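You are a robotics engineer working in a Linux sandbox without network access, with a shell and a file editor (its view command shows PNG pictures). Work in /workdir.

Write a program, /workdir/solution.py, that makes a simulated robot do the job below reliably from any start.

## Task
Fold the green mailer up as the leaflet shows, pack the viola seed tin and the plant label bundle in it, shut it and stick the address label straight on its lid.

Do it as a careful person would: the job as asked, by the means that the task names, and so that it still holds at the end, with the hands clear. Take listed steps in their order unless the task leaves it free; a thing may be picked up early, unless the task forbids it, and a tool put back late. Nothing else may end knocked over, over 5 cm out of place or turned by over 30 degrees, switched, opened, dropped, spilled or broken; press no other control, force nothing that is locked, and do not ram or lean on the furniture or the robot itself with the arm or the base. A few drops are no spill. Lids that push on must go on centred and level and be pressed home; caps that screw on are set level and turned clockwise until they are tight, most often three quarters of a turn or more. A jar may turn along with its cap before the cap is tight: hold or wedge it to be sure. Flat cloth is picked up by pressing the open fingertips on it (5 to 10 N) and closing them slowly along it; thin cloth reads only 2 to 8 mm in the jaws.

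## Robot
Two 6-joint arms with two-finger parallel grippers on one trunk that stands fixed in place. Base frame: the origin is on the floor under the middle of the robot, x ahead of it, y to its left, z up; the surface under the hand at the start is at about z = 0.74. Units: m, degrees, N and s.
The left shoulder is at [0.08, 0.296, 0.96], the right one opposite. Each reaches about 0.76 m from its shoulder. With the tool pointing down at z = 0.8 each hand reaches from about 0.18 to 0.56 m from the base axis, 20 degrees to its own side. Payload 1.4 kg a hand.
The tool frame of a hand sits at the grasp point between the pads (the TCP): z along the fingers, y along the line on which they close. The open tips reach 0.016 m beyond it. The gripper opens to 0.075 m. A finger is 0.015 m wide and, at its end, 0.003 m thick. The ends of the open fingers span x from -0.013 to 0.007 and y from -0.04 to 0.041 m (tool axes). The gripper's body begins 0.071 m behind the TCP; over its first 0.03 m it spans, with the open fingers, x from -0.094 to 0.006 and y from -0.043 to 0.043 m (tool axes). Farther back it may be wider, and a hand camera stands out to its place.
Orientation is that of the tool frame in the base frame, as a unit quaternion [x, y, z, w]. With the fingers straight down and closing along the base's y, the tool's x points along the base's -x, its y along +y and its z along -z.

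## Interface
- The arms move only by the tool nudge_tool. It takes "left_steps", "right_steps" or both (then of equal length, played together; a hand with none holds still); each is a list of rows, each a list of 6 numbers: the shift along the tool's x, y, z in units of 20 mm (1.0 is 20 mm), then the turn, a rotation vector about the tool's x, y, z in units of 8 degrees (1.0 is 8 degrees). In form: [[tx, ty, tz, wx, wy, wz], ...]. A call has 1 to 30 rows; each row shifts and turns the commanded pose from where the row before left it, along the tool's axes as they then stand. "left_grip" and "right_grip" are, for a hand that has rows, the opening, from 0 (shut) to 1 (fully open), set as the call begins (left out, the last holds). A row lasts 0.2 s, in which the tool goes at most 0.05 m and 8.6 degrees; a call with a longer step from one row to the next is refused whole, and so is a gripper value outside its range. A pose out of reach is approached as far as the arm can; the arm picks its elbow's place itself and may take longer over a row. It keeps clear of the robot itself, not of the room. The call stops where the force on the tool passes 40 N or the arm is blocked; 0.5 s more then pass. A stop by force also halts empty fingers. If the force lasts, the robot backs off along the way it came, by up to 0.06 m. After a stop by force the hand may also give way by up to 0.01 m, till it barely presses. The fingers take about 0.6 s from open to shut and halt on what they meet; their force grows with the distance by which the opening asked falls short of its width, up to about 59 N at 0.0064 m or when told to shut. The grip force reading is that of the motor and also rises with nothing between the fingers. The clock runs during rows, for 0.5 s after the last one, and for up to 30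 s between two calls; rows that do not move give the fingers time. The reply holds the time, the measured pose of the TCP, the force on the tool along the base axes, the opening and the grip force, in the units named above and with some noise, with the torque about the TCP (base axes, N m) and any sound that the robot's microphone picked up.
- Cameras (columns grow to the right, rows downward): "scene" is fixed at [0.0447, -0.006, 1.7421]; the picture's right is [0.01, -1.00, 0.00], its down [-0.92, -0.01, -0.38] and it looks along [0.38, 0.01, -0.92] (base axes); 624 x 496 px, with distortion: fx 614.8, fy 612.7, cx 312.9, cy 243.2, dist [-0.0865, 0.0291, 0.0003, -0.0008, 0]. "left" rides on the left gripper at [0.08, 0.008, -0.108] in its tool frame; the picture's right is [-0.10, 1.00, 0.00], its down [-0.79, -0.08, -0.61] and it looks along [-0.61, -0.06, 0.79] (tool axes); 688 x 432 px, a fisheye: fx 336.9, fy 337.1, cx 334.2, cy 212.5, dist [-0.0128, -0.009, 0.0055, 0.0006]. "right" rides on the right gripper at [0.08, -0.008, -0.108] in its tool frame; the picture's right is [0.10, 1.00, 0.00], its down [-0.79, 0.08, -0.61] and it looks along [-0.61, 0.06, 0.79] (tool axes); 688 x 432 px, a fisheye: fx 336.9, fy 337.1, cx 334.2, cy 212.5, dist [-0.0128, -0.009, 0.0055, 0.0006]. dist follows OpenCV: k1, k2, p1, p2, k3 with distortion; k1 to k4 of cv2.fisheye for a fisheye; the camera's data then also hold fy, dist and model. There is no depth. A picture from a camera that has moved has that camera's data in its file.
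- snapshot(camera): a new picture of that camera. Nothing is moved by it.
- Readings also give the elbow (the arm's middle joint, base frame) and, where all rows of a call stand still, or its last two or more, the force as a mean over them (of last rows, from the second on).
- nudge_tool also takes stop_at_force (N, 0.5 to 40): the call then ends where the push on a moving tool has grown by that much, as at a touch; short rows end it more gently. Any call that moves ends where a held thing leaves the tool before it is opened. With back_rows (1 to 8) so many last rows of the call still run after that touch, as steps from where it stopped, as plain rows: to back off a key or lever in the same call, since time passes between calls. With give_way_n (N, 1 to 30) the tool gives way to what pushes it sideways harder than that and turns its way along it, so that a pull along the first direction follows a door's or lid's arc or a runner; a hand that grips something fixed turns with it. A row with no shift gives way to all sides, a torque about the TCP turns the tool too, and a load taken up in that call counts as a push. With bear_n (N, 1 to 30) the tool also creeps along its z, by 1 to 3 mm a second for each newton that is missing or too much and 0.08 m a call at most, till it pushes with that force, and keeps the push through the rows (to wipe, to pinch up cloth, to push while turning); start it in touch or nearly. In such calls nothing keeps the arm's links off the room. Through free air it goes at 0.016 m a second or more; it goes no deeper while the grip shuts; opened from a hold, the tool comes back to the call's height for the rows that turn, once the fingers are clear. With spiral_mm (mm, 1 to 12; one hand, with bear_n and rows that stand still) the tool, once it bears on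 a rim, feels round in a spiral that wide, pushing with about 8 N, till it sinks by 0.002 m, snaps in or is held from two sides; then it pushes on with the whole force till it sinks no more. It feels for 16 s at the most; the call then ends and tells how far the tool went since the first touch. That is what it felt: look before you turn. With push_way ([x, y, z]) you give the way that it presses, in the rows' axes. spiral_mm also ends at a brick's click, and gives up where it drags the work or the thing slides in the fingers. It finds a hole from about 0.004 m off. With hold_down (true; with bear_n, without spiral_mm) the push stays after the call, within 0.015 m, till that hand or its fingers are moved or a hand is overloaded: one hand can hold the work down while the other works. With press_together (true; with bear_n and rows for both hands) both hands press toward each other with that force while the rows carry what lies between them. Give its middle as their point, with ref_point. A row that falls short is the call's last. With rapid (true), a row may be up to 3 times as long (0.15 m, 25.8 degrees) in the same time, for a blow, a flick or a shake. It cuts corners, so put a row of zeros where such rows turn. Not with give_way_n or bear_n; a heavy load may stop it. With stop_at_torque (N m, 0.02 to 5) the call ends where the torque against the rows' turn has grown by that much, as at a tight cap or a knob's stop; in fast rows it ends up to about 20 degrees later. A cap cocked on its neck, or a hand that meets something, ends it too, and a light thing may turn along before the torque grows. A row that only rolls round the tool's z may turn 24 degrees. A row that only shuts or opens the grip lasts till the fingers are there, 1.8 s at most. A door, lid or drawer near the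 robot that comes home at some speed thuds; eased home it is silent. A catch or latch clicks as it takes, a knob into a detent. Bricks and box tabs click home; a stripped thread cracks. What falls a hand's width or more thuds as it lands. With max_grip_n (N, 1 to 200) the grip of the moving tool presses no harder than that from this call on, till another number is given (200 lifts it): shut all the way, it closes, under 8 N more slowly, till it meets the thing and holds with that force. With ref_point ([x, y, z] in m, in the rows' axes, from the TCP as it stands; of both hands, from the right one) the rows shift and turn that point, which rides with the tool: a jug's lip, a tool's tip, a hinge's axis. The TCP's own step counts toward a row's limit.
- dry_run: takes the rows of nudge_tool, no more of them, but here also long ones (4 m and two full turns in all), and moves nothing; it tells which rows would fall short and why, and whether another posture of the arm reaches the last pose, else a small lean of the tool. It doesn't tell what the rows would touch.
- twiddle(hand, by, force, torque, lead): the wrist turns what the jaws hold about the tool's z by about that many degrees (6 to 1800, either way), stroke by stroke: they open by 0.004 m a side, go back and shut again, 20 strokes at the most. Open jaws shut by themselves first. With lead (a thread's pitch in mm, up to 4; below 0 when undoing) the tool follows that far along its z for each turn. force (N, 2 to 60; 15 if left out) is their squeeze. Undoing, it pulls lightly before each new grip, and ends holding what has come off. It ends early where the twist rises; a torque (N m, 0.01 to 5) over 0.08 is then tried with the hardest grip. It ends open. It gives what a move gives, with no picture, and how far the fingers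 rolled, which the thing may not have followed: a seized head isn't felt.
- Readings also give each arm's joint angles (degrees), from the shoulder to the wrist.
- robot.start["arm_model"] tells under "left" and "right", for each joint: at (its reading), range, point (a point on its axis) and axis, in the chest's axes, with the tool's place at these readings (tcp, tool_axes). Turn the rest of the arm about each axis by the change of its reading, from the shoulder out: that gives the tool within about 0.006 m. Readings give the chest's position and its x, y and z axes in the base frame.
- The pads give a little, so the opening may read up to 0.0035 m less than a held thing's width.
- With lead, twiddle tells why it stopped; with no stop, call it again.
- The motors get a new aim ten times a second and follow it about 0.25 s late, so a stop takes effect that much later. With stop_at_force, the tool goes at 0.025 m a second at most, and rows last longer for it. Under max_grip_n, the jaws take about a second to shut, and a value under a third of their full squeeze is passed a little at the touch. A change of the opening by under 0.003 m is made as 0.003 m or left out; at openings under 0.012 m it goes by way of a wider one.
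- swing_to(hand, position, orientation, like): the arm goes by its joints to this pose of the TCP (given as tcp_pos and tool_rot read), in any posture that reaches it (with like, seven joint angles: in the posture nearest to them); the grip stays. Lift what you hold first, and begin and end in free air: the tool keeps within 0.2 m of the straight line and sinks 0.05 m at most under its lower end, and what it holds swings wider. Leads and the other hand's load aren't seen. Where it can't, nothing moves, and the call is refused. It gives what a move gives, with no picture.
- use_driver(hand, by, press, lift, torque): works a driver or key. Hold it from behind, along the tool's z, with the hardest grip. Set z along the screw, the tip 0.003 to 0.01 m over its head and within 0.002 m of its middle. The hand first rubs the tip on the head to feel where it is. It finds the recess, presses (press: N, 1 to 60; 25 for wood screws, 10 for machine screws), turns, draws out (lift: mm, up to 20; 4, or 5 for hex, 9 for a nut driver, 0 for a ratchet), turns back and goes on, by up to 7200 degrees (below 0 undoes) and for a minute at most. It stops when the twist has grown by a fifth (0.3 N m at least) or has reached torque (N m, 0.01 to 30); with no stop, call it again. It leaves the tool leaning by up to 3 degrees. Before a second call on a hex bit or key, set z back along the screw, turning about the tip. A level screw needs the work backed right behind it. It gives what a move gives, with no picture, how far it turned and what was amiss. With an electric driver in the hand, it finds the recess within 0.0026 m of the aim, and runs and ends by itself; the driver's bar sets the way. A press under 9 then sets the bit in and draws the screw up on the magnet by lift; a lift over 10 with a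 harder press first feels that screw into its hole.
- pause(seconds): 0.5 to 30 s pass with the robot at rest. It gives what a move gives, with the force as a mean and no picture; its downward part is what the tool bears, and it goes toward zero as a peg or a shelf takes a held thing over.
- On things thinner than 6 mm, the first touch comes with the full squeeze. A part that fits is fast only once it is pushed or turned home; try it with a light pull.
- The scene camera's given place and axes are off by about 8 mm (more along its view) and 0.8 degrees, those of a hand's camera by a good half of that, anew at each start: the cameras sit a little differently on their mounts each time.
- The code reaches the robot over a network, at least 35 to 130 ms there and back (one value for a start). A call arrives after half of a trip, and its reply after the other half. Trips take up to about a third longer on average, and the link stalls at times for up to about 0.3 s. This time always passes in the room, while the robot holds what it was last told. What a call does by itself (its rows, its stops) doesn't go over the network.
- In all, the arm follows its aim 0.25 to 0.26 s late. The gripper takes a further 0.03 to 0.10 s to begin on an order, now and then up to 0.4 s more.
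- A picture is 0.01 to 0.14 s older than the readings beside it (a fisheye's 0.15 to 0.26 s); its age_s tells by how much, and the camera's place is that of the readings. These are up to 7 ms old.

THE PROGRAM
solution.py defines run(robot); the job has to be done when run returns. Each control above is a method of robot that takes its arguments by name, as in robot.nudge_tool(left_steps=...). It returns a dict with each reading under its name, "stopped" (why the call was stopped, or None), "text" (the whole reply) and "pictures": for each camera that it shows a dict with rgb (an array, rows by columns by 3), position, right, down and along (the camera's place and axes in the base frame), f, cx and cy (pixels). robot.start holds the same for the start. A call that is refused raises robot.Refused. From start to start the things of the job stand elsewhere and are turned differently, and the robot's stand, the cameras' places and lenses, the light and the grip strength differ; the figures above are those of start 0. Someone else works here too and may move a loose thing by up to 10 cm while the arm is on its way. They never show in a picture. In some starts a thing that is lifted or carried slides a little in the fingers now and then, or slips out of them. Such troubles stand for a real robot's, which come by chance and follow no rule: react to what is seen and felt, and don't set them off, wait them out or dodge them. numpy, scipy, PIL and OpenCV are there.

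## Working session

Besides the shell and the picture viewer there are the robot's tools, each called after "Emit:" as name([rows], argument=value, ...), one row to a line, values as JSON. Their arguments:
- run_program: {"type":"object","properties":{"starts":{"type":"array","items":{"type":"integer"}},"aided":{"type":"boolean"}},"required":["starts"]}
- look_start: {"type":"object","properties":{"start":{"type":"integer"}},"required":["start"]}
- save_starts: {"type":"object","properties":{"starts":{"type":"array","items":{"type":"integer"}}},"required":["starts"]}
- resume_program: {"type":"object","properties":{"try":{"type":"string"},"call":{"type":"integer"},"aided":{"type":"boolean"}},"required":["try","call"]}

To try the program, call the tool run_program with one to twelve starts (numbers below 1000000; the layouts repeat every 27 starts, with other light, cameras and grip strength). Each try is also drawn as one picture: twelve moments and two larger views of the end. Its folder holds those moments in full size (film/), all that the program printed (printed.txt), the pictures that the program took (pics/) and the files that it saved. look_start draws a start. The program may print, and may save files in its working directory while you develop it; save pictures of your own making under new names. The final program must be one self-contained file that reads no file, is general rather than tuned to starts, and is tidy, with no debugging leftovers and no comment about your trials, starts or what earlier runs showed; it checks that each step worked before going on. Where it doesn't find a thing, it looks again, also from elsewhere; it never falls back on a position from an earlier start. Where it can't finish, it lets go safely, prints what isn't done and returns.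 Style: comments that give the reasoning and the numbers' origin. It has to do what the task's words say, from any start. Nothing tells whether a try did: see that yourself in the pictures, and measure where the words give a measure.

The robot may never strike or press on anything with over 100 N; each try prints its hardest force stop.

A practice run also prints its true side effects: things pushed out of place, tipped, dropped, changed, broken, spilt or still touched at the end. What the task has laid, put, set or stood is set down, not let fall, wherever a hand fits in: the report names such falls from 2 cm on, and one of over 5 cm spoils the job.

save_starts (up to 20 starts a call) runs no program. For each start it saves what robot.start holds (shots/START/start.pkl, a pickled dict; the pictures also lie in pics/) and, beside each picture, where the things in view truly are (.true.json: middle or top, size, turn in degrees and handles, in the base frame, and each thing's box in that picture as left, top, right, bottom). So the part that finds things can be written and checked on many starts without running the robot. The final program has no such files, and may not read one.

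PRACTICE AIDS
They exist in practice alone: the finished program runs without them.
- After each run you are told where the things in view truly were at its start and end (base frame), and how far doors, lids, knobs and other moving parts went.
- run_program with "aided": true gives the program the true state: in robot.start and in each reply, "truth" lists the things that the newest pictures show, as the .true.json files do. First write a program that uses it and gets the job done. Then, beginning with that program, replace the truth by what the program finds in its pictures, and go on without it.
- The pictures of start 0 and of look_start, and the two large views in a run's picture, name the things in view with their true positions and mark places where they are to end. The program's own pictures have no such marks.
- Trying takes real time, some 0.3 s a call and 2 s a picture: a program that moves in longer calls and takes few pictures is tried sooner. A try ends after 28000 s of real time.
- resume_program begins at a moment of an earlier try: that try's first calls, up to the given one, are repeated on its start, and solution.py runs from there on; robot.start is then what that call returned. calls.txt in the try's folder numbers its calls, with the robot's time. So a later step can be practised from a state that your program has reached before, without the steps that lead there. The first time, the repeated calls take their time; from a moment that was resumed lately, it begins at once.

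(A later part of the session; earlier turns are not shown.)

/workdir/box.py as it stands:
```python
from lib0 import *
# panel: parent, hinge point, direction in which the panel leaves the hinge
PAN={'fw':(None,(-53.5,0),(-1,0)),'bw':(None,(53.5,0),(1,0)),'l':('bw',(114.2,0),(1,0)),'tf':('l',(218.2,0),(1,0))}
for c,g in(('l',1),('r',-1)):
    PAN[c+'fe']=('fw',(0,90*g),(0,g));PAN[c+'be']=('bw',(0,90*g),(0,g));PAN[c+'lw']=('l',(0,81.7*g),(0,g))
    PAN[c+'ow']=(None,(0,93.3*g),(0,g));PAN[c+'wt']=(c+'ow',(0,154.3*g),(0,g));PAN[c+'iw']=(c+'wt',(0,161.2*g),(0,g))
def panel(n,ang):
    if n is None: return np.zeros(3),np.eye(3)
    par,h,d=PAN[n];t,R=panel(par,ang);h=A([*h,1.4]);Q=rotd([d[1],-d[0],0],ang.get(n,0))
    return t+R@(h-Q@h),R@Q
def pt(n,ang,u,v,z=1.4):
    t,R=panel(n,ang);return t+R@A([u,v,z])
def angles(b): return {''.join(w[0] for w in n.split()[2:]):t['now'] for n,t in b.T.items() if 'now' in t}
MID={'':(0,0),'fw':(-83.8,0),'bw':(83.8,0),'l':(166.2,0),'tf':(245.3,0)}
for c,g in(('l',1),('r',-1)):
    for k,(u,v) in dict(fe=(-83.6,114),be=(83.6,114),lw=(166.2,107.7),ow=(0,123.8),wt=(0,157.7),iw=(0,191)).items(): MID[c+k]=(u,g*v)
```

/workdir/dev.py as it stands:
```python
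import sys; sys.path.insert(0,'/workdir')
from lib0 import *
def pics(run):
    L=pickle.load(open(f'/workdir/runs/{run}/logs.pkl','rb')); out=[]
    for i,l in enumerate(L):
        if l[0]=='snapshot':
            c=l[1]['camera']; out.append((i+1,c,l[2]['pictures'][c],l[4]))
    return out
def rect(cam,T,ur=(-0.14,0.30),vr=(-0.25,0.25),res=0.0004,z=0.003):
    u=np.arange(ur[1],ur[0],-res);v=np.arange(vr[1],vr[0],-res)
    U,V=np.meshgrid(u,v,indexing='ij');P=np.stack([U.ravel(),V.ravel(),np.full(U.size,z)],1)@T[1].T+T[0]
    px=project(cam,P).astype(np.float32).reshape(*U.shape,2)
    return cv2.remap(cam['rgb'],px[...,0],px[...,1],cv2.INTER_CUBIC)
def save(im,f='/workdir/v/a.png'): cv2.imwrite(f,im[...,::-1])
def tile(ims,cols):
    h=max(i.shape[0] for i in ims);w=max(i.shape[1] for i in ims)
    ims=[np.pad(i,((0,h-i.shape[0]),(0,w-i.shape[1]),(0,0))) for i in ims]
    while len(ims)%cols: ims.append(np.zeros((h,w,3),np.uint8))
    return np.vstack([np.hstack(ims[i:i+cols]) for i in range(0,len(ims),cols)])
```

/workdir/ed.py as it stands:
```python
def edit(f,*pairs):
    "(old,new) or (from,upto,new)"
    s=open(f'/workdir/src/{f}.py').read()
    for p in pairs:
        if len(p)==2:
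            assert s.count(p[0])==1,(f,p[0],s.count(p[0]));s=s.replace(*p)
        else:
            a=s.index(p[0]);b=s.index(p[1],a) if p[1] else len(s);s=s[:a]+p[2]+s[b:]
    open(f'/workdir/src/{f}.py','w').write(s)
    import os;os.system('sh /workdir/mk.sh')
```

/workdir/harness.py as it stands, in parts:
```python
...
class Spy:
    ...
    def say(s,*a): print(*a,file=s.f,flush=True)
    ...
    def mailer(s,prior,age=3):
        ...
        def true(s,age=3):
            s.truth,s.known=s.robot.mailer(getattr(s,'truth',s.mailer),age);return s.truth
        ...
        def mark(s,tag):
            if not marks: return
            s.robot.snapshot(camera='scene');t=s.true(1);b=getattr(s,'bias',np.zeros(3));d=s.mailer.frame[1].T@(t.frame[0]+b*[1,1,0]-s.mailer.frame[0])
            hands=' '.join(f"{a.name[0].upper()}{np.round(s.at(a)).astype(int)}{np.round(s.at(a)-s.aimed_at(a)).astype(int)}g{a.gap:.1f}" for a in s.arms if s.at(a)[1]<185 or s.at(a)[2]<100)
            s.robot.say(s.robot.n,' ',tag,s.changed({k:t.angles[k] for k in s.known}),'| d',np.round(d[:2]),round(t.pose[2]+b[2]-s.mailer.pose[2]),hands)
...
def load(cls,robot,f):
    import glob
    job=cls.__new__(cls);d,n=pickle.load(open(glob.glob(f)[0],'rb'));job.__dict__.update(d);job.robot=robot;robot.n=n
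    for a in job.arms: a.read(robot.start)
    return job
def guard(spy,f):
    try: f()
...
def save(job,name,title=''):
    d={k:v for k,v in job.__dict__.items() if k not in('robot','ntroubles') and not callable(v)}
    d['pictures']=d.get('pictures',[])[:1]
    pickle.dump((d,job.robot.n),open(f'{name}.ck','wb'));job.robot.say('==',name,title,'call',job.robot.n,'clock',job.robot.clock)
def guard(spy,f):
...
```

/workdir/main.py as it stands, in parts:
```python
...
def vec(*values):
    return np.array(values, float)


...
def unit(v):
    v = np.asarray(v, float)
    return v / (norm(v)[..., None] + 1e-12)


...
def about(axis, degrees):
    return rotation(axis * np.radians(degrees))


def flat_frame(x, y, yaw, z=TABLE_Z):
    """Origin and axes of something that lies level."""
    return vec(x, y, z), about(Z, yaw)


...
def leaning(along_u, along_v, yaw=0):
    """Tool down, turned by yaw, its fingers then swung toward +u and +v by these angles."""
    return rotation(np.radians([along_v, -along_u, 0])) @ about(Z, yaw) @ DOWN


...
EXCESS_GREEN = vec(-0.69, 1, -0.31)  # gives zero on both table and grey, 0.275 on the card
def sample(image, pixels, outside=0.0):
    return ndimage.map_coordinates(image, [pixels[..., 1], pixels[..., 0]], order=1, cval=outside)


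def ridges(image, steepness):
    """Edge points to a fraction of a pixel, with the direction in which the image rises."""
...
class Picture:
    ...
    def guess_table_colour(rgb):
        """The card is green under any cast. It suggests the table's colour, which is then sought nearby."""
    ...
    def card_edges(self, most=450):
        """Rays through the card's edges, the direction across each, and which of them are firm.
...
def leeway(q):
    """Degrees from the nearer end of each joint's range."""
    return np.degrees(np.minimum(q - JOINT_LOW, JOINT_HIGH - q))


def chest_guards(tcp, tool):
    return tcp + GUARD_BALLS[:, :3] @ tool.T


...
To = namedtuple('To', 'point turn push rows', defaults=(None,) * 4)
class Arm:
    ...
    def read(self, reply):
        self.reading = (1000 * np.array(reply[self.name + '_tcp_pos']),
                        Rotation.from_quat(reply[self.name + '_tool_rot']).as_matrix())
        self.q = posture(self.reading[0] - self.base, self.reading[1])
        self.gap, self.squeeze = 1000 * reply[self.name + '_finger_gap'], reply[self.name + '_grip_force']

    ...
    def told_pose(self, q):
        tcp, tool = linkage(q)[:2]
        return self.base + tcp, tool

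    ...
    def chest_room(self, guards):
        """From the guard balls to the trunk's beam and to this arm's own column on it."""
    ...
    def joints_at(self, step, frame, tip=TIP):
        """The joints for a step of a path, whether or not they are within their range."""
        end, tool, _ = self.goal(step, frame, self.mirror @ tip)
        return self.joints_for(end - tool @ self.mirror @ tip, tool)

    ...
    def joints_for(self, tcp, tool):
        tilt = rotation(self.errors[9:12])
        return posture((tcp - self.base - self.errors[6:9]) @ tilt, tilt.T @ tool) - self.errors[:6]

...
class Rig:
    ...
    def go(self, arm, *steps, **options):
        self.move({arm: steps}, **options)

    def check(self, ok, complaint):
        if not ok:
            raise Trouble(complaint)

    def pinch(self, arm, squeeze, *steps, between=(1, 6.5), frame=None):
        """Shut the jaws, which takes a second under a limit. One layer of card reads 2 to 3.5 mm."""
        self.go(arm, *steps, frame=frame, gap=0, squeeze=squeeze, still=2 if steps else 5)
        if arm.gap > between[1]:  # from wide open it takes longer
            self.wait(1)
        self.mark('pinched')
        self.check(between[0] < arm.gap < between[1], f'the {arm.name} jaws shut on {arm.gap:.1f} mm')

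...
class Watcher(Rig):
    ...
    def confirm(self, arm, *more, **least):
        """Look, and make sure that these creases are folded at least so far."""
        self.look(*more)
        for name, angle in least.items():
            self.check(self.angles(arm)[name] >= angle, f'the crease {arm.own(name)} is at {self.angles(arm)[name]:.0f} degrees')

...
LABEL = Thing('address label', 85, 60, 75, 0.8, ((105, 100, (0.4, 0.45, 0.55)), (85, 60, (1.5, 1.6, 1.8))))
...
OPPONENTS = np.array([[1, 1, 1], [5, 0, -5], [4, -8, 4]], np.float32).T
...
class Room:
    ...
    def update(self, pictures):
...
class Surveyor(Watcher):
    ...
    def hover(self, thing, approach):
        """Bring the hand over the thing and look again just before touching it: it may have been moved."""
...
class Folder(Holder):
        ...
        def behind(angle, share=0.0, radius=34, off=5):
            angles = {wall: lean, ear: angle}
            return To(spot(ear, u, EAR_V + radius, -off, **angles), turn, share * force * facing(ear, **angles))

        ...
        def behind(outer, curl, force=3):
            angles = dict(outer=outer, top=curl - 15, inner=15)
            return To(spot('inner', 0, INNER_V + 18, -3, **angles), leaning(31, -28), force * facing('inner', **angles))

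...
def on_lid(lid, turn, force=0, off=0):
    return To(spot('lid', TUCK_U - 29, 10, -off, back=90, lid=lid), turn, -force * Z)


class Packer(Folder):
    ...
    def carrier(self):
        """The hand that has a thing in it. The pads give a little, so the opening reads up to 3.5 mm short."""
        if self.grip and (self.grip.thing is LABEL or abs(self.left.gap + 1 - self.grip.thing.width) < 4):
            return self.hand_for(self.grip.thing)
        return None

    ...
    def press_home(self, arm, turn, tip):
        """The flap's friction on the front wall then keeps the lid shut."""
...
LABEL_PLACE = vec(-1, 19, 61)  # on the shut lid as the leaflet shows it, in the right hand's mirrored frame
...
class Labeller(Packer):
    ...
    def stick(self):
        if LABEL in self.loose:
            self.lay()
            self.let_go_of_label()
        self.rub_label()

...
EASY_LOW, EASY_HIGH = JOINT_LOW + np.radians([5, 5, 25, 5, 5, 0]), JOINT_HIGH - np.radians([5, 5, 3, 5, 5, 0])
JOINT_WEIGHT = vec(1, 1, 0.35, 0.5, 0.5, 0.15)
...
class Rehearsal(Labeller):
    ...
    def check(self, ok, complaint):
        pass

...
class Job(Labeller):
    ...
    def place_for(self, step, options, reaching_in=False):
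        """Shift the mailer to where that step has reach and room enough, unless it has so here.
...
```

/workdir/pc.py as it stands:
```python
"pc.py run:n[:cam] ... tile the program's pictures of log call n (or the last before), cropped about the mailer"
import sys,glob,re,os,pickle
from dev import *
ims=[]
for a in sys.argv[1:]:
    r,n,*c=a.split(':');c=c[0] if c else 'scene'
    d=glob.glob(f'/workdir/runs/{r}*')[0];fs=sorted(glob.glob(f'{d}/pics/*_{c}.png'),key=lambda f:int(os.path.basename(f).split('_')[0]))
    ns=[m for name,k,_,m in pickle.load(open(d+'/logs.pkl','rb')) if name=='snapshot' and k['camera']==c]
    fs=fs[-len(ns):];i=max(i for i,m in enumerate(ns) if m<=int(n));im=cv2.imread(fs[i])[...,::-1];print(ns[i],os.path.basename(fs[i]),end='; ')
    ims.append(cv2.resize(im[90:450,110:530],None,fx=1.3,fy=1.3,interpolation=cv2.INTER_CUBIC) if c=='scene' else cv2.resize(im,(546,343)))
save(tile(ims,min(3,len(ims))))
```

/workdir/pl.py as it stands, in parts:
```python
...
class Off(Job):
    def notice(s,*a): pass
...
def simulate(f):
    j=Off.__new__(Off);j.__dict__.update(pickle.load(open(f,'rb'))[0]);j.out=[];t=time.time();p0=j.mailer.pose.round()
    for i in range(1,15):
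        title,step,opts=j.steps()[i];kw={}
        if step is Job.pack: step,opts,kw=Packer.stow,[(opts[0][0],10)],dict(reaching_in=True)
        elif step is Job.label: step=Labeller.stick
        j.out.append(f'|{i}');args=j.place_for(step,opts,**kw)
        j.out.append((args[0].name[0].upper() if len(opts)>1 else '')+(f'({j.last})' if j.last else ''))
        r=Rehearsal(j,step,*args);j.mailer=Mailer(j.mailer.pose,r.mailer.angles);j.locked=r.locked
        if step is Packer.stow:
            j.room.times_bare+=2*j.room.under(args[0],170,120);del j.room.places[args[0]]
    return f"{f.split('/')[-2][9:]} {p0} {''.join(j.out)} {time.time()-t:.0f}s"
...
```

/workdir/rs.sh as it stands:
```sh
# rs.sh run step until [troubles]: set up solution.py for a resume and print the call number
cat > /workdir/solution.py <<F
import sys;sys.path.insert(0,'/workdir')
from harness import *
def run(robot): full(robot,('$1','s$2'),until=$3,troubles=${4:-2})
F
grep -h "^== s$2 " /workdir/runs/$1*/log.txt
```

View /workdir/v/a.png

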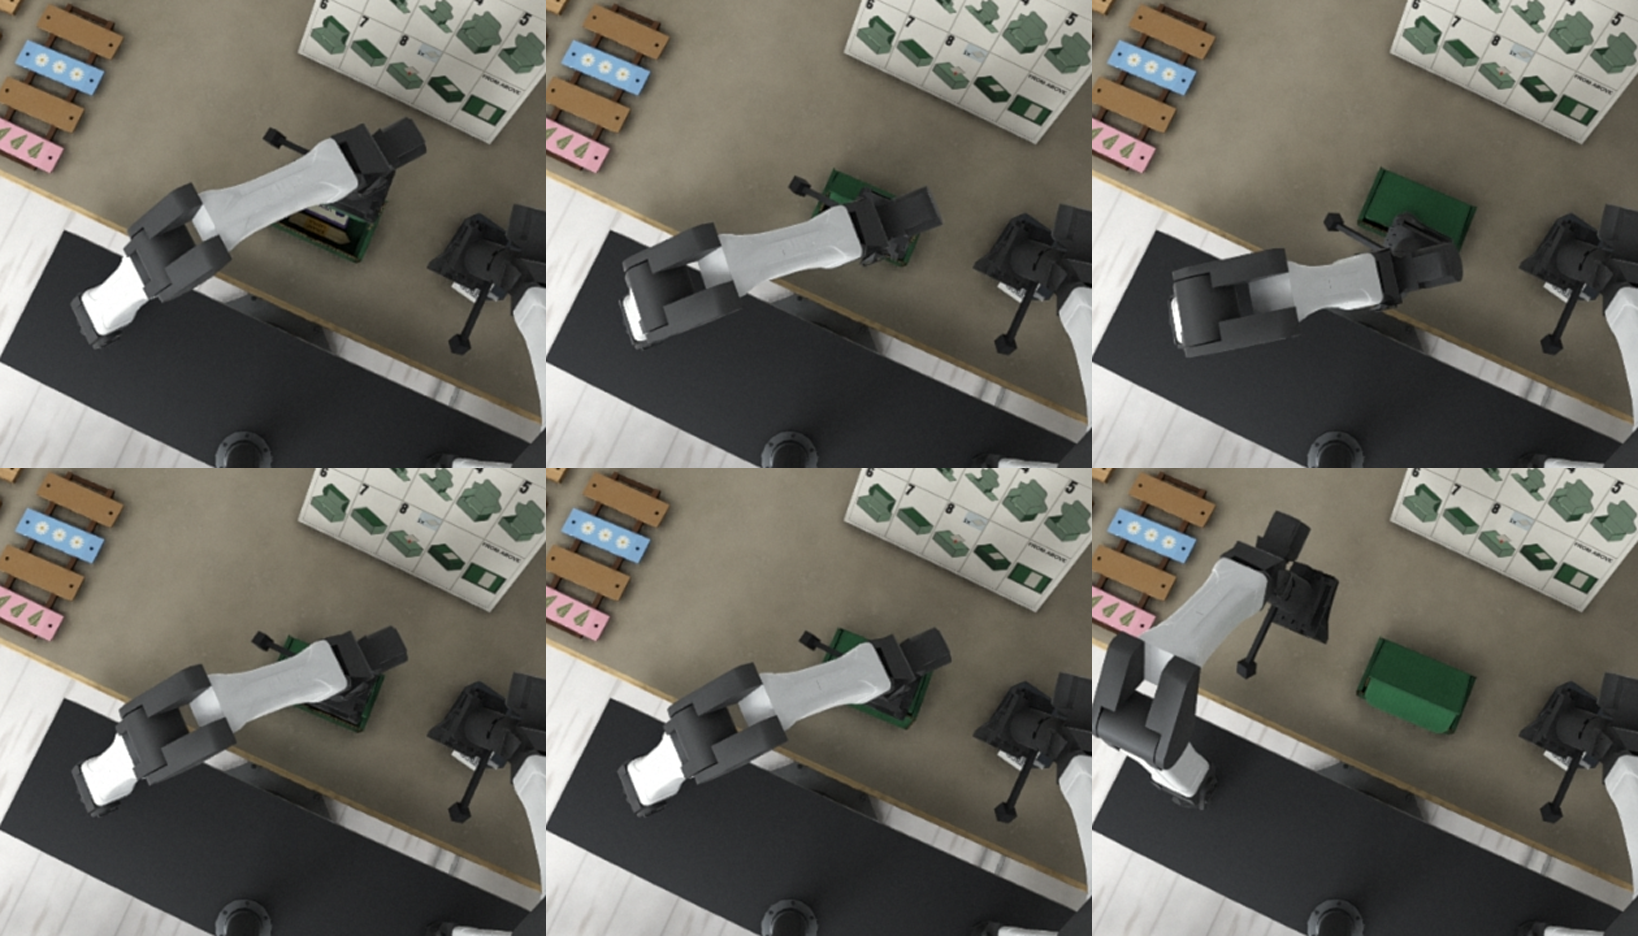

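```bash
cd /workdir && python3 - <<'E'
import pickle,numpy as np
for run,a,b in (('106_start25',595,606),('106_start20',604,623)):
  L=pickle.load(open(f'/workdir/runs/{run}/logs.pkl','rb'))
  for name,k,r,n in L:
    if a<=n<=b:
        lab=[(t['centre'],t['yaw'],t['tilt']) for t in r.get('truth',[]) if t['name']=='address label']
        print(n,name[:5],k.get('camera',''),*([r['right_tcp_pos'],r['right_joint angles'],r['right_finger_gap'],r['right_grip_force']] if name!='snapshot' else lab[:1]))
E
python3 pc.py 106_start25:597:right 106_start25:601 106_start25:612 106_start20:606:right 106_start20:608:right 106_start20:609
```

```text
595 snaps right ([0.48, -0.334, 0.815], -57.0, 0)
596 nudge  [0.388, -0.3886, 0.88] [-20.5, -7.8, 0.0, 149.6, 3.0, 65.8, -116.2] 0.0341 0.0
597 snaps right ([0.48, -0.334, 0.815], -57.0, 0)
598 nudge  [0.4538, -0.3545, 0.8218] [-12.8, 16.4, 0.0, 141.6, -12.9, 65.3, -116.8] 0.0341 0.0
599 nudge  [0.4502, -0.3556, 0.8192] [-12.9, 16.3, 0.0, 141.6, -11.6, 65.6, -117.4] 0.013 16.0
600 pause  [0.4502, -0.3555, 0.8205] [-12.9, 16.0, 0.0, 141.6, -11.4, 65.6, -117.6] 0.012 15.5
601 snaps scene ([0.481, -0.334, 0.821], -57.0, 1)
602 nudge  [0.46, -0.355, 0.8311] [-12.5, 15.5, 0.0, 141.6, -14.0, 65.6, -117.3] 0.0003 59.2
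603 nudge  [0.46, -0.3551, 0.831] [-12.5, 15.5, 0.0, 141.6, -14.0, 65.6, -117.3] 0.0003 58.3
604 nudge  [0.46, -0.3553, 0.831] [-12.5, 15.5, 0.0, 141.6, -14.0, 65.8, -117.4] 0.0003 59.0
605 nudge  [0.4085, -0.376, 0.8829] [-17.7, -4.1, 0.0, 145.0, 4.7, 65.3, -116.4] 0.0143 0.1
606 nudge  [0.4108, -0.3773, 0.8858] [-17.8, -3.9, 0.0, 144.0, 5.6, 65.2, -116.4] 0.0143 0.0
604 nudge  [0.1972, -0.4567, 0.8853] [-80.3, 11.6, 0.0, 129.0, 72.9, 63.8, 116.2] 0.0338 0.1
605 snaps right ([0.306, -0.396, 0.815], -65.0, 0)
606 nudge  [0.2515, -0.3752, 0.9377] [-30.7, 1.0, 0.0, 115.3, 70.2, 83.5, 19.0] 0.075 0.1
607 nudge  [0.2673, -0.3437, 0.958] [-9.4, -6.4, 0.0, 115.2, 68.1, 90.0, -12.2] 0.075 0.1
608 snaps right ([0.306, -0.396, 0.815], -65.0, 0)
609 snaps scene ([0.306, -0.396, 0.815], -65.0, 0)
610 nudge  [0.22, -0.4328, 0.9023] [-58.5, 2.6, 0.0, 124.3, 71.7, 81.6, 99.5] 0.0338 0.0
611 nudge  [0.1972, -0.458, 0.8849] [-80.4, 11.5, 0.0, 129.0, 72.7, 63.8, 116.2] 0.0338 0.1
612 snaps right ([0.306, -0.396, 0.815], -65.0, 0)
613 nudge  [0.2517, -0.3747, 0.9377] [-30.5, 1.1, 0.0, 115.2, 70.2, 83.6, 19.2] 0.0746 0.1
614 nudge  [0.2669, -0.3434, 0.9578] [-9.2, -6.6, 0.0, 115.3, 68.1, 90.2, -11.9] 0.0746 0.1
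615 snaps right ([0.306, -0.396, 0.815], -65.0, 0)
616 snaps scene ([0.306, -0.396, 0.815], -65.0, 0)
617 nudge  [0.2193, -0.4326, 0.9023] [-58.6, 2.5, 0.0, 124.4, 71.7, 81.7, 99.4] 0.0338 0.1
618 nudge  [0.1977, -0.4575, 0.8845] [-80.3, 11.7, 0.0, 129.1, 72.5, 63.6, 116.2] 0.0338 0.0
619 snaps right ([0.306, -0.396, 0.815], -65.0, 0)
620 nudge  [0.2514, -0.375, 0.9373] [-30.7, 1.2, 0.0, 115.2, 70.2, 83.5, 19.2] 0.0746 0.1
621 nudge  [0.2672, -0.344, 0.9574] [-9.4, -6.5, 0.0, 115.4, 67.9, 90.1, -12.0] 0.0746 0.1
622 snaps right ([0.306, -0.396, 0.815], -65.0, 0)
623 snaps scene ([0.306, -0.396, 0.815], -65.0, 0)
597 626_right.png; 601 630_scene.png; 601 630_scene.png; 605 632_right.png; 608 635_right.png; 609 636_scene.png; 
```

View /workdir/v/a.png

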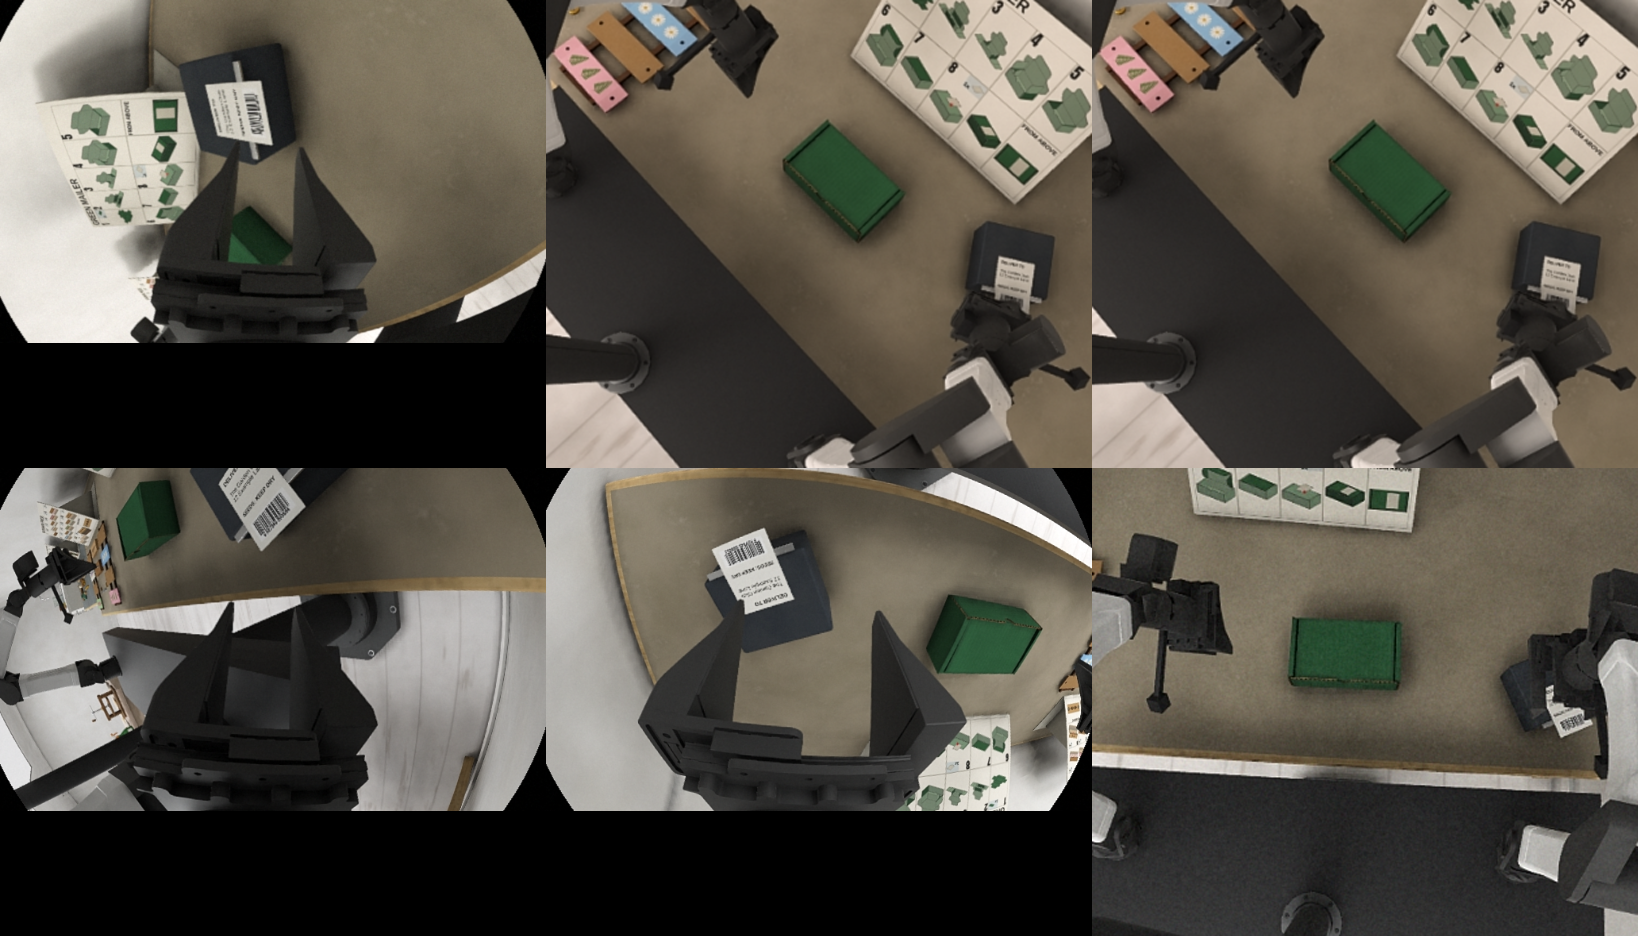

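```bash
cd /workdir && ls shots | tr '\n' ' '; cat > g25.py <<'E'
from harness import *
import json,glob
j=Job.__new__(Job);j.__dict__.update(pickle.load(open('runs/106_start20/s14.ck','rb'))[0]);arm=j.right;arm.errors=np.zeros(18)
F={}
for s in range(27):
    for f in glob.glob(f'shots/{s}/pics/*scene*.true.json')+glob.glob(f'shots/{s}/*scene*.true.json'):
        d=json.load(open(f));d=d if isinstance(d,list) else d.get('things',d)
        for t in d:
            if t['name']=='address label': F[s]=(*(1000*np.array(t['centre'][:2])),t['yaw']+90)
def T(lean,twist,flip): return leaning(lean,0,-90)@about(Y,twist)@about(Z,flip)
def lee(steps,frame):
    qs=np.array([arm.joints_at(s,frame) for s in steps]);L=leeway(qs).min(0)
    ch=min(arm.chest_room(chest_guards(*arm.told_pose(q))) for q in qs)
    return L.min(),L.argmin(),ch
end=vec(-42.5,0,75)
opts=[(t,f) for f in (0,180) for t in (-45,-30,-15,0,15,30,45)]
print('lay')
for pose in ((400,0,0),(400,-60,0),(420,-100,0),(400,0,-15),(400,0,15),(450,0,0)):
    print(pose,' '.join('%4.0f:%d/%-3.0f'%lee([To(vec(-15,19,110),T(58,t,f)),To(vec(-28,19,65),T(62,t,f)),To(vec(-65,19,68),T(62,t,f))],flat_frame(*pose)) for t,f in opts))
for s,p in F.items():
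    print('%2d %3.0f %4.0f %3.0f'%(s,*p),' '.join('%4.0f:%d/%-3.0f'%lee([To(end+vec(-30,0,4),T(42,t,f)),To(end+vec(15,0,2)),To(end+vec(-8,0,80))][:1]+[To(end+vec(15,0,2),T(42,t,f)),To(end+vec(-8,0,80),T(42,t,f))],flat_frame(*p)) for t,f in opts))
E
python3 g25.py
```

```text
0 1 10 11 12 13 14 15 16 17 18 19 2 20 21 22 23 24 25 26 3 4 5 6 7 8 9 lay
(400, 0, 0)   -7:3/5     14:3/2     29:2/3     30:4/3     24:4/4     18:3/17   -34:3/25   -14:3/25    -5:3/17    -2:5/4    -18:5/3    -47:5/3    -61:5/2    -39:5/5  
(400, -60, 0)  -22:3/5     -1:3/2     16:2/3     30:2/3     24:4/4     21:4/17    -2:3/25   -20:3/25   -19:3/17    -1:3/4    -10:5/3    -37:5/3    -58:5/2    -45:5/5  
(420, -100, 0)  -23:3/21    -8:3/14    10:2/12    22:2/13    26:4/19    21:4/36    12:3/42   -12:3/42   -17:3/36    -9:3/19     0:5/13   -20:5/12   -56:5/14   -56:5/21 
(400, 0, -15)    6:3/-9    31:3/-1    30:4/4     25:4/10    18:3/18   -30:3/27   -65:2/74   -14:3/4     -8:5/-11  -25:5/-7   -54:5/-0   -62:5/5    -39:5/12   -39:3/26 
(400, 0, 15)   -6:3/36     2:3/18    17:2/9     28:2/3     29:4/-3    21:4/-3    17:3/14     2:3/42    -1:3/31     4:3/26     6:5/16    -9:5/8    -38:5/2    -60:5/-4 
(450, 0, 0)    1:3/48    17:3/37    34:2/33    35:4/35    25:4/45    21:4/64   -33:2/76    -2:3/70     5:3/64     4:5/45    -8:5/35   -30:5/33   -62:5/37   -48:5/48 
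 0 477 -250  25  -48:5/130  -23:5/121   -5:5/115    8:5/113   14:2/104   17:2/92    24:2/89    18:3/166   37:4/150   41:2/136   28:2/126   18:2/122   13:2/116   13:2/101
 1 309 -447 -31  -39:5/-35   -4:5/-24   -8:2/-13   -7:2/-1     2:2/13    15:2/29    29:4/43    29:4/-40   14:2/-50    1:2/-53   -7:2/-49   -8:2/-41   -7:5/-33  -42:5/-24
 2 461 -362  19  -62:5/108  -44:5/101  -24:5/97    -7:5/97     4:5/93     8:2/84    13:2/83     1:3/143   29:3/131   43:4/121   34:2/114   21:2/112   11:2/103    7:2/91 
 3 411 -241 -12   -2:2/50    -0:2/54     7:2/61    18:2/70    33:2/82    37:4/89    14:3/95     9:2/51     1:2/53    -1:2/55     1:5/50   -18:5/48   -41:5/50   -63:5/54 
 4 381 -437 -28   -4:5/30     3:2/30     1:2/36     5:2/51    14:2/66    27:2/79    28:4/91    28:4/6     15:2/24     6:2/18     1:2/18     3:2/22    -4:5/30   -32:5/39 
 5 598 -278 -20   40:2/210   42:2/218   48:5/231   54:5/242   48:4/247   29:3/257  -25:2/271   19:5/214   16:5/208   11:5/211    5:5/220   -5:5/234  -21:5/238  -43:5/245
 6 619 -221  -4   29:5/245   34:5/240   38:5/241   43:5/246   49:5/255   39:4/270   16:2/273   32:5/269   27:5/253   23:5/244   17:5/240   10:5/242   -0:5/247  -18:5/256
 7 369 -280  -1  -17:5/9     -3:2/9     -6:2/12    -2:2/17     8:2/25    22:2/38    29:4/43    26:2/39    10:2/35    -1:2/23    -6:2/15    -4:2/11   -12:5/9    -44:5/9  
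 8 393 -292 -10    2:2/32    -3:2/35    -2:2/41     6:2/50    18:2/61    33:2/75    29:3/81    18:2/39     6:2/44    -2:2/39    -3:2/33     1:5/31   -23:5/32   -51:5/35 
 9 470 -329 -21   12:2/97    11:2/110   16:2/119   25:2/121   38:2/129   37:4/140   21:3/154   24:2/89    16:2/90    12:2/99    10:5/106   -3:5/107  -22:5/111  -47:5/119
10 574 -272 -16   35:2/190   36:2/196   41:2/206   50:2/219   49:4/223   37:4/231    6:3/243   25:5/198   20:5/190   15:5/191    9:5/197   -1:5/208  -16:5/212  -39:5/218
11 605 -357  26  -60:5/258  -38:5/249  -20:5/243   -8:5/230    0:5/216    5:5/209    8:5/211  -77:2/258  -11:2/269   37:3/255   55:4/247   57:2/244   47:2/227   41:2/214
12 532 -207 -25   24:2/148   32:2/161   44:2/175   51:4/177   37:3/186    6:3/199  -35:2/215    5:5/142    1:5/141   -6:5/150  -16:5/164  -32:5/170  -51:5/175  -63:5/184
13 612 -243  25  -35:5/264  -14:5/255    0:5/249    9:5/236   15:5/223   19:5/217   23:5/220  -23:2/292   34:3/275   49:4/262   50:5/254   45:5/250   41:5/233   37:5/221
14 580 -241 -28   34:2/191   41:2/205   53:2/219   53:4/222   36:3/233   -4:3/248  -65:2/253    6:5/184    3:5/184   -3:5/193  -12:5/209  -26:5/219  -44:5/226  -62:5/236
15 515 -128  -4   26:2/149   29:2/148   37:2/149   48:2/153   46:4/159   30:3/171   -5:3/176   18:5/168   14:5/154    9:5/148    1:5/148  -12:5/150  -29:5/151  -53:5/152
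16 403 -346  26  -56:5/58   -63:5/49   -44:5/43   -24:5/39    -7:5/40    -7:2/38    -3:2/22    -2:3/105   21:3/92    42:4/79    29:2/65    14:2/54     1:2/53    -7:2/49 
17 491 -346  -4   -8:5/127   11:5/128   19:2/130   19:2/133   25:2/138   34:2/149   29:4/154   28:4/145   39:2/132   28:2/128   21:2/128   19:2/129   18:5/127    3:5/129
18 583 -300   6   -8:5/221    8:5/216   18:5/210   25:5/206   30:5/207   36:5/215   33:4/230   29:4/241   41:4/236   43:5/225   37:5/215   32:5/209   26:5/206   18:5/208
19 509 -252 -29   17:2/127   24:2/144   36:2/149   51:4/155   41:3/167   13:3/183  -27:3/202    7:5/114    2:5/118   -5:5/130  -16:5/145  -32:5/149  -52:5/156  -63:5/166
20 306 -396  25  -38:5/-32  -48:5/-39  -62:5/-46  -58:5/-52  -51:5/-55  -26:5/-50 -116:1/-40   -6:3/29     9:3/14    25:3/-1    28:2/-14   12:2/-24   -3:2/-32  -16:2/-39
21 371 -294 -13   -4:2/12    -8:2/16    -4:2/23     5:2/32    18:2/44    34:2/58    24:3/70    12:2/17    -0:2/24    -7:2/14    -6:2/10    -9:5/9    -36:5/12   -62:5/16 
22 366 -430 -23  -24:5/12     4:2/20    -2:2/29    -1:2/41     7:2/55    19:2/68    28:4/76    28:4/2     19:2/11     7:2/4     -1:2/3     -2:2/6      4:2/12   -23:5/20 
23 483 -332   0  -15:5/120    6:5/120   18:2/123   17:2/124   21:2/126   30:2/133   30:4/145   28:4/145   40:2/133   28:2/126   20:2/124   16:2/123   18:2/120    7:5/120
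24 519 -405   2  -34:5/156  -11:5/155    4:5/153   14:5/152   21:5/154   27:5/162   33:5/176   23:3/178   37:4/170   48:2/160   37:2/155   29:2/153   25:2/152   27:2/155
25 480 -334  33  -58:5/143  -59:5/131  -40:5/122  -23:5/117   -9:5/108   -1:5/91     5:5/82   -20:3/183   12:3/162   38:3/144   48:2/129   32:2/120   19:2/120   11:2/104
26 389 -252 -11   -5:2/28    -5:2/32     1:2/38    13:2/47    27:2/59    37:4/73    17:3/79     8:2/34    -2:2/41    -5:2/34    -1:2/28   -17:5/27   -41:5/28   -62:5/32 
```

```bash
cd /workdir && grep -n "\.rgb\|\.excess\|\.behind\|\.outline\b" src/*.py harness.py dev.py | grep -v "p.outline" | cut -c1-140; python3 - <<'E'
from ed import edit
edit('3_arm',('''        q = self.joints_for(point - tool @ tip, tool)
        if leeway''','''        q = self.joints_for(point - tool @ tip, tool)
        # A roll that is beyond both of its ends stays at the nearer one.
        q[5] -= 2 * np.pi * round((q[5] - self.aim_q[5] / 2) / (2 * np.pi))
        if leeway'''))
edit('A_job',('''            lacks += list((JOINT_WEIGHT * np.degrees(np.maximum(EASY_LOW - q, q - EASY_HIGH)).max(1)).T)
''','''            beyond = np.degrees(np.maximum(EASY_LOW - q, q - EASY_HIGH)).max(1)
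            lacks += list((JOINT_WEIGHT * beyond + 0.5 * np.maximum(beyond - 32, 0)).T)
'''),('''a wrist at its end merely holds the hand a little askew.''','''a wrist at its end merely holds the hand askew, which does no harm up to 30 degrees.'''))
edit('2_vision',
('''        rgb = cv2.GaussianBlur(shot['rgb'].astype(np.float32), (0, 0), 0.9)
        self.table_colour = self.guess_table_colour(rgb) if table_colour is None else table_colour
        self.rgb = (rgb / self.table_colour).astype(np.float32)
        red, green, blue = np.moveaxis(self.rgb, -1, 0)
        self.excess = (self.rgb @ EXCESS_GREEN).astype(np.float32)
        greenness, blueness = self.excess / (green + 0.08), (blue - red) / (blue + red + 0.05)
''','''        self.rgb, self.table_colour = shot['rgb'], np.ones(3)
        self.table_colour = self.guess_table_colour(self.colours()) if table_colour is None else table_colour
        red, green, blue = np.moveaxis(self.colours(), -1, 0)
        excess = (self.colours() @ EXCESS_GREEN).astype(np.float32)
        greenness, blueness = excess / (green + 0.08), (blue - red) / (blue + red + 0.05)
'''),
('''        self.behind = self.table | ((green > 1.3) & ~self.card & self.fisheye)
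        self.background = cv2.erode(self.behind.astype(np.uint8), np.ones((5, 5), np.uint8))
''','''        behind = self.table | ((green > 1.3) & ~self.card & self.fisheye)
        self.background = cv2.erode(behind.astype(np.uint8), np.ones((5, 5), np.uint8))
'''),
('''        self.outline = None

''','''        self.edges = self.card_edges(excess, green, behind.astype(np.float32))

    def colours(self):
        return cv2.GaussianBlur(self.rgb.astype(np.float32), (0, 0), 0.9) / self.table_colour.astype(np.float32)

'''),
('''    def card_edges(self, most=450):''','''    def card_edges(self, excess, green, behind, most=450):'''),
('''        if self.outline is None:
''','''

Match =''','''        card = self.mailer.astype(np.float32)
        pixels, inward = ridges(excess, 0.025)
        within, beyond = pixels + 2.5 * inward, pixels - 3.5 * inward
        firm = (sample(card, within) > 0.9) & (sample(behind, beyond) > 0.9) & (sample(behind, beyond - 2 * inward) > 0.5)
        folds, uphill = ridges(np.log(green + 0.25), 0.03)
        inner = (sample(card, folds + 4 * uphill) > 0.9) & (sample(card, folds - 4 * uphill) > 0.9)
        groups = [np.c_[pixels, inward][firm], np.c_[folds, uphill][inner]]
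        groups = [g[np.linspace(0, len(g) - 1, min(len(g), most)).astype(int)] for g in groups]
        found = np.vstack(groups)
        rays = self.rays(found[:, :2])
        along = self.rays(found[:, :2] + found[:, [3, 2]] * [-1, 1])
        return rays, unit(np.cross(rays, along)), np.arange(len(found)) < len(groups[0])
'''),
('picture.card_edges()','picture.edges'))
edit('6_survey',('picture.rgb @ OPPONENTS','picture.colours() @ OPPONENTS'))
edit('8_pack',
('''        # Let go now, the lid would spring up again.''','''    def press_home''','''        # Let go now, the lid would spring up again. So the rear finger stays on it while the hand
        # turns upright, which lifts the front finger out. Once that is above the wall the jaws
        # open wide, or else the corner may stay wedged in them.
        self.go(arm, on_lid(78, leaning(34, -10, -90), 3)._replace(rows=2), on_lid(79, leaning(17, -10, -90), 5),
                tip=rear(34), gap=34, still=1)
        self.mark('half')
        self.go(arm, on_lid(79, leaning(8, -10, -90), 5)._replace(rows=2), on_lid(79, leaning(-4, -10, -90), 5),
                tip=rear(52), gap=52, still=1)
        self.mark('upright')
        self.press_home(arm, leaning(-4, -10, -90), rear(52))

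'''),
('''            return vec(3, -gap / 2 - 1, 16)

''','''            return vec(3, -gap / 2 - 1, 16)

        def rear(gap):
            return vec(3, gap / 2, 16)

'''),
('self.confirm(arm, lid=86)','self.confirm(arm, lid=SHUT)'),
('''
Grip = namedtuple''','''SHUT = 83  # the pictures put a shut lid at 85 to 89 degrees, and one that has sprung up under 80

Grip = namedtuple'''),
('''            self.go(arm, To(beside + 41 * Z))
''','''            self.check(self.carrier(), f'the {thing.name} slipped from the jaws')
            self.go(arm, To(beside + 41 * Z))
'''))
edit('9_label',('lid=86','lid=SHUT'),
('''def on_label(lean):''','''class Labeller''','''LABEL_END = vec(-LABEL.length / 2, 0, LABEL.height)  # the end that hangs over the feeder
# Ways to hold it, the handiest on the lid first: turned between the pads, and with the hand rolled over.
LABEL_HOLDS = [about(Y, twist) @ about(Z, flip) for twist, flip in ((0, 0), (15, 0), (-15, 0), (30, 0), (-15, 180), (-30, 180))]


def on_label(lean, hold):
    """The right hand's jaws, one above the other, for a label that lies along u."""
    return leaning(lean, 0, -90) @ hold


'''),
('''    def peel(self):''','''        # It may have swivelled''','''    def hold_costs(self):
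        """What each hold lacks at the feeder, in degrees from the joints' ends and mm from the trunk."""
        arm, costs = self.right, []
        for rank, hold in enumerate(LABEL_HOLDS):
            steps = [To(LABEL_END + vec(u, 0, z), on_label(42, hold)) for u, z in ((-30, 4), (15, 2), (-8, 80))]
            postures = [arm.joints_at(step, self.room.places[LABEL]) for step in steps]
            room = min(arm.chest_room(chest_guards(*arm.told_pose(q))) for q in postures)
            costs.append(1.5 * rank + max(0, 10 - leeway(np.array(postures)).min()) + max(0, 10 - room))
        return np.array(costs)

    def peel(self, choice):
        """Pinch the end that hangs over the feeder and lift the label off from that end."""
        arm, end, turn = self.right, LABEL_END, on_label(42, LABEL_HOLDS[choice])

        def approach(frame):
            self.check(self.hold_costs()[choice] < self.hold_costs().min() + 10, 'the feeder was moved')
            self.go(arm, To(end + vec(-60, 0, 60), turn), frame=frame, gap=34, stride=35, still=1)

        frame = self.hover(LABEL, approach)
        self.go(arm, To(end + vec(-30, 0, 4), turn), To(end + vec(15, 0, 2)), frame=frame, stride=10, still=1)
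        self.pinch(arm, 20, between=(-1, 2))
        self.grip = Grip(LABEL, frame, end + vec(15, 0, 2), turn, 42)
        self.go(arm, *[To(end + vec(u, 0, z)) for u, z in ((12, 15), (7, 40), (-8, 80), (-28, 100))], frame=frame, stride=10, still=1)

    def lay(self, hold, free=LABEL.length - 15):
        """The far end touches first; the rest is lowered about it, so that it cannot land askew."""
        arm = self.right

        def held(slope, lean, off=-1):
            return To(LABEL_PLACE + LABEL.length / 2 * X - free * about(Y, slope) @ X + off * Z, on_label(lean, hold))

        self.go(arm, To(vec(0, 150, 175), on_label(50, hold)), held(37, 58, 45), held(37, 58, 12), stride=25, still=1)
'''),
('''            twist = seen.yaw
''','''            hold = about(Y, seen.yaw) @ hold
'''),
('''6 * on_label(62)[:, 1] * np.sign(on_label(62)[2, 1])''','''6 * leaning(62, 0, -90)[:, 1]'''),
('''    def stick(self):
        if LABEL in self.loose:
            self.lay()
''','''    def stick(self, hold):
        if LABEL in self.loose:
            self.lay(hold)
'''),
('''            self.place_for(Labeller.stick, [()])
            self.peel()
        self.stick()
''','''            self.notice(LABEL, self.pictures, 130)
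            self.choice = self.hold_costs().argmin()
            self.mark(f'hold {self.choice}')
            self.place_for(Labeller.stick, [(LABEL_HOLDS[self.choice],)])
            self.peel(self.choice)
        self.stick(LABEL_HOLDS[self.choice])
'''),
('''class Labeller(Packer):

''','''class Labeller(Packer):
    """The address label, from its feeder onto the lid."""

    def __init__(self, robot):
        super().__init__(robot)
        self.choice = 0  # of the holds

'''))
E
sed -i 's/elif step is Job.label: step=Labeller.stick/elif step is Job.label: step,opts=Labeller.stick,[(LABEL_HOLDS[j.hold_costs().argmin()],)];j.out.append(f" h{j.hold_costs().argmin()}:{j.hold_costs().min():.0f}")/' pl.py
python3 - <<'E'
s=open('/workdir/harness.py').read()
s=s.replace("job.robot.say('==',name,title,'call',job.robot.n,'clock',job.robot.clock)","job.robot.say('==',name,title,'call',job.robot.n,'clock',job.robot.clock,'MB',__import__('resource').getrusage(0).ru_maxrss//1024)")
s=s.replace("    for a in job.arms: a.read(robot.start)\n","    for a in job.arms: a.read(robot.start)\n    job.choice=getattr(job,'choice',0);job.pictures=[p for p in job.pictures if hasattr(p,'edges')]\n")
open('/workdir/harness.py','w').write(s)
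E
python3 pl.py 106_start15 106_start20 106_start25 106_start16 106_start24; sh rs.sh 106_start26 13 14 1
```

```text
src/2_vision.py:37:        self.rgb = (rgb / self.table_colour).astype(np.float32)
src/2_vision.py:38:        red, green, blue = np.moveaxis(self.rgb, -1, 0)
src/2_vision.py:39:        self.excess = (self.rgb @ EXCESS_GREEN).astype(np.float32)
src/2_vision.py:40:        greenness, blueness = self.excess / (green + 0.08), (blue - red) / (blue + red + 0.05)
src/2_vision.py:44:        self.behind = self.table | ((green > 1.3) & ~self.card & self.fisheye)
src/2_vision.py:45:        self.background = cv2.erode(self.behind.astype(np.uint8), np.ones((5, 5), np.uint8))
src/2_vision.py:49:        self.outline = None
src/2_vision.py:106:        if self.outline is None:
src/2_vision.py:107:            card, behind = self.mailer.astype(np.float32), self.behind.astype(np.float32)
src/2_vision.py:108:            pixels, inward = ridges(self.excess, 0.025)
src/2_vision.py:111:            folds, uphill = ridges(np.log(self.rgb[..., 1] + 0.25), 0.03)
src/2_vision.py:118:            self.outline = rays, unit(np.cross(rays, along)), np.arange(len(found)) < len(groups[0])
src/2_vision.py:119:        return self.outline
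src/6_survey.py:34:    colours, (origin, axes), yaw = picture.rgb @ OPPONENTS, plane, 0
15 [368. 144. -21.] |1>310,120,4L|2>400,120,-8R|3>380,-45,-8L|4(card=2 Rchest=2)|5(card=2)|6>410,105,-20>430,105,-12R|7(Lj3=2)|8|9>370,45,4|10L|11|12>380,0,-8|13>370,45,4L h0:0|14>390,30,0 27s
20 [352. -16. -11.] |1R|2>410,-15,12L|3>390,-15,-4L|4|5|6L|7>420,45,12|8>400,0,0|9|10L|11|12|13>380,-45,-8R h5:16|14>430,30,-4 18s
25 [319. -16.  22.] |1L|2>400,-30,-12R|3>380,-90,-12L|4>380,-90,-20(Rchest=5)|5|6>450,0,-20R|7>400,0,4|8|9|10R|11|12>390,-15,-8|13>370,30,4L h4:6|14>410,0,4 24s
16 [238.  49.   9.] |1>290,-30,8L|2>370,15,0R(Rj5=3)|3L(Lchest=2)|4>370,45,20|5>390,0,-4|6>360,75,16R(Lchest=7 Rj3=4 Rroom=7)|7>400,-30,0|8|9|10R|11>370,-15,16|12>390,0,-4|13>370,45,0L h4:6|14>410,0,4 29s
24 [389.  43. -34.] |1>410,-105,-20>360,-15,4L|2>410,-45,8L|3>400,-30,0R|4|5|6R|7(Lroom=2)|8|9>400,-30,12|10L(Lj5=3)|11|12>390,15,-4|13>370,45,4L h0:0|14>410,0,0 22s
== s13 shut the lid call 509 clock 972.5
```

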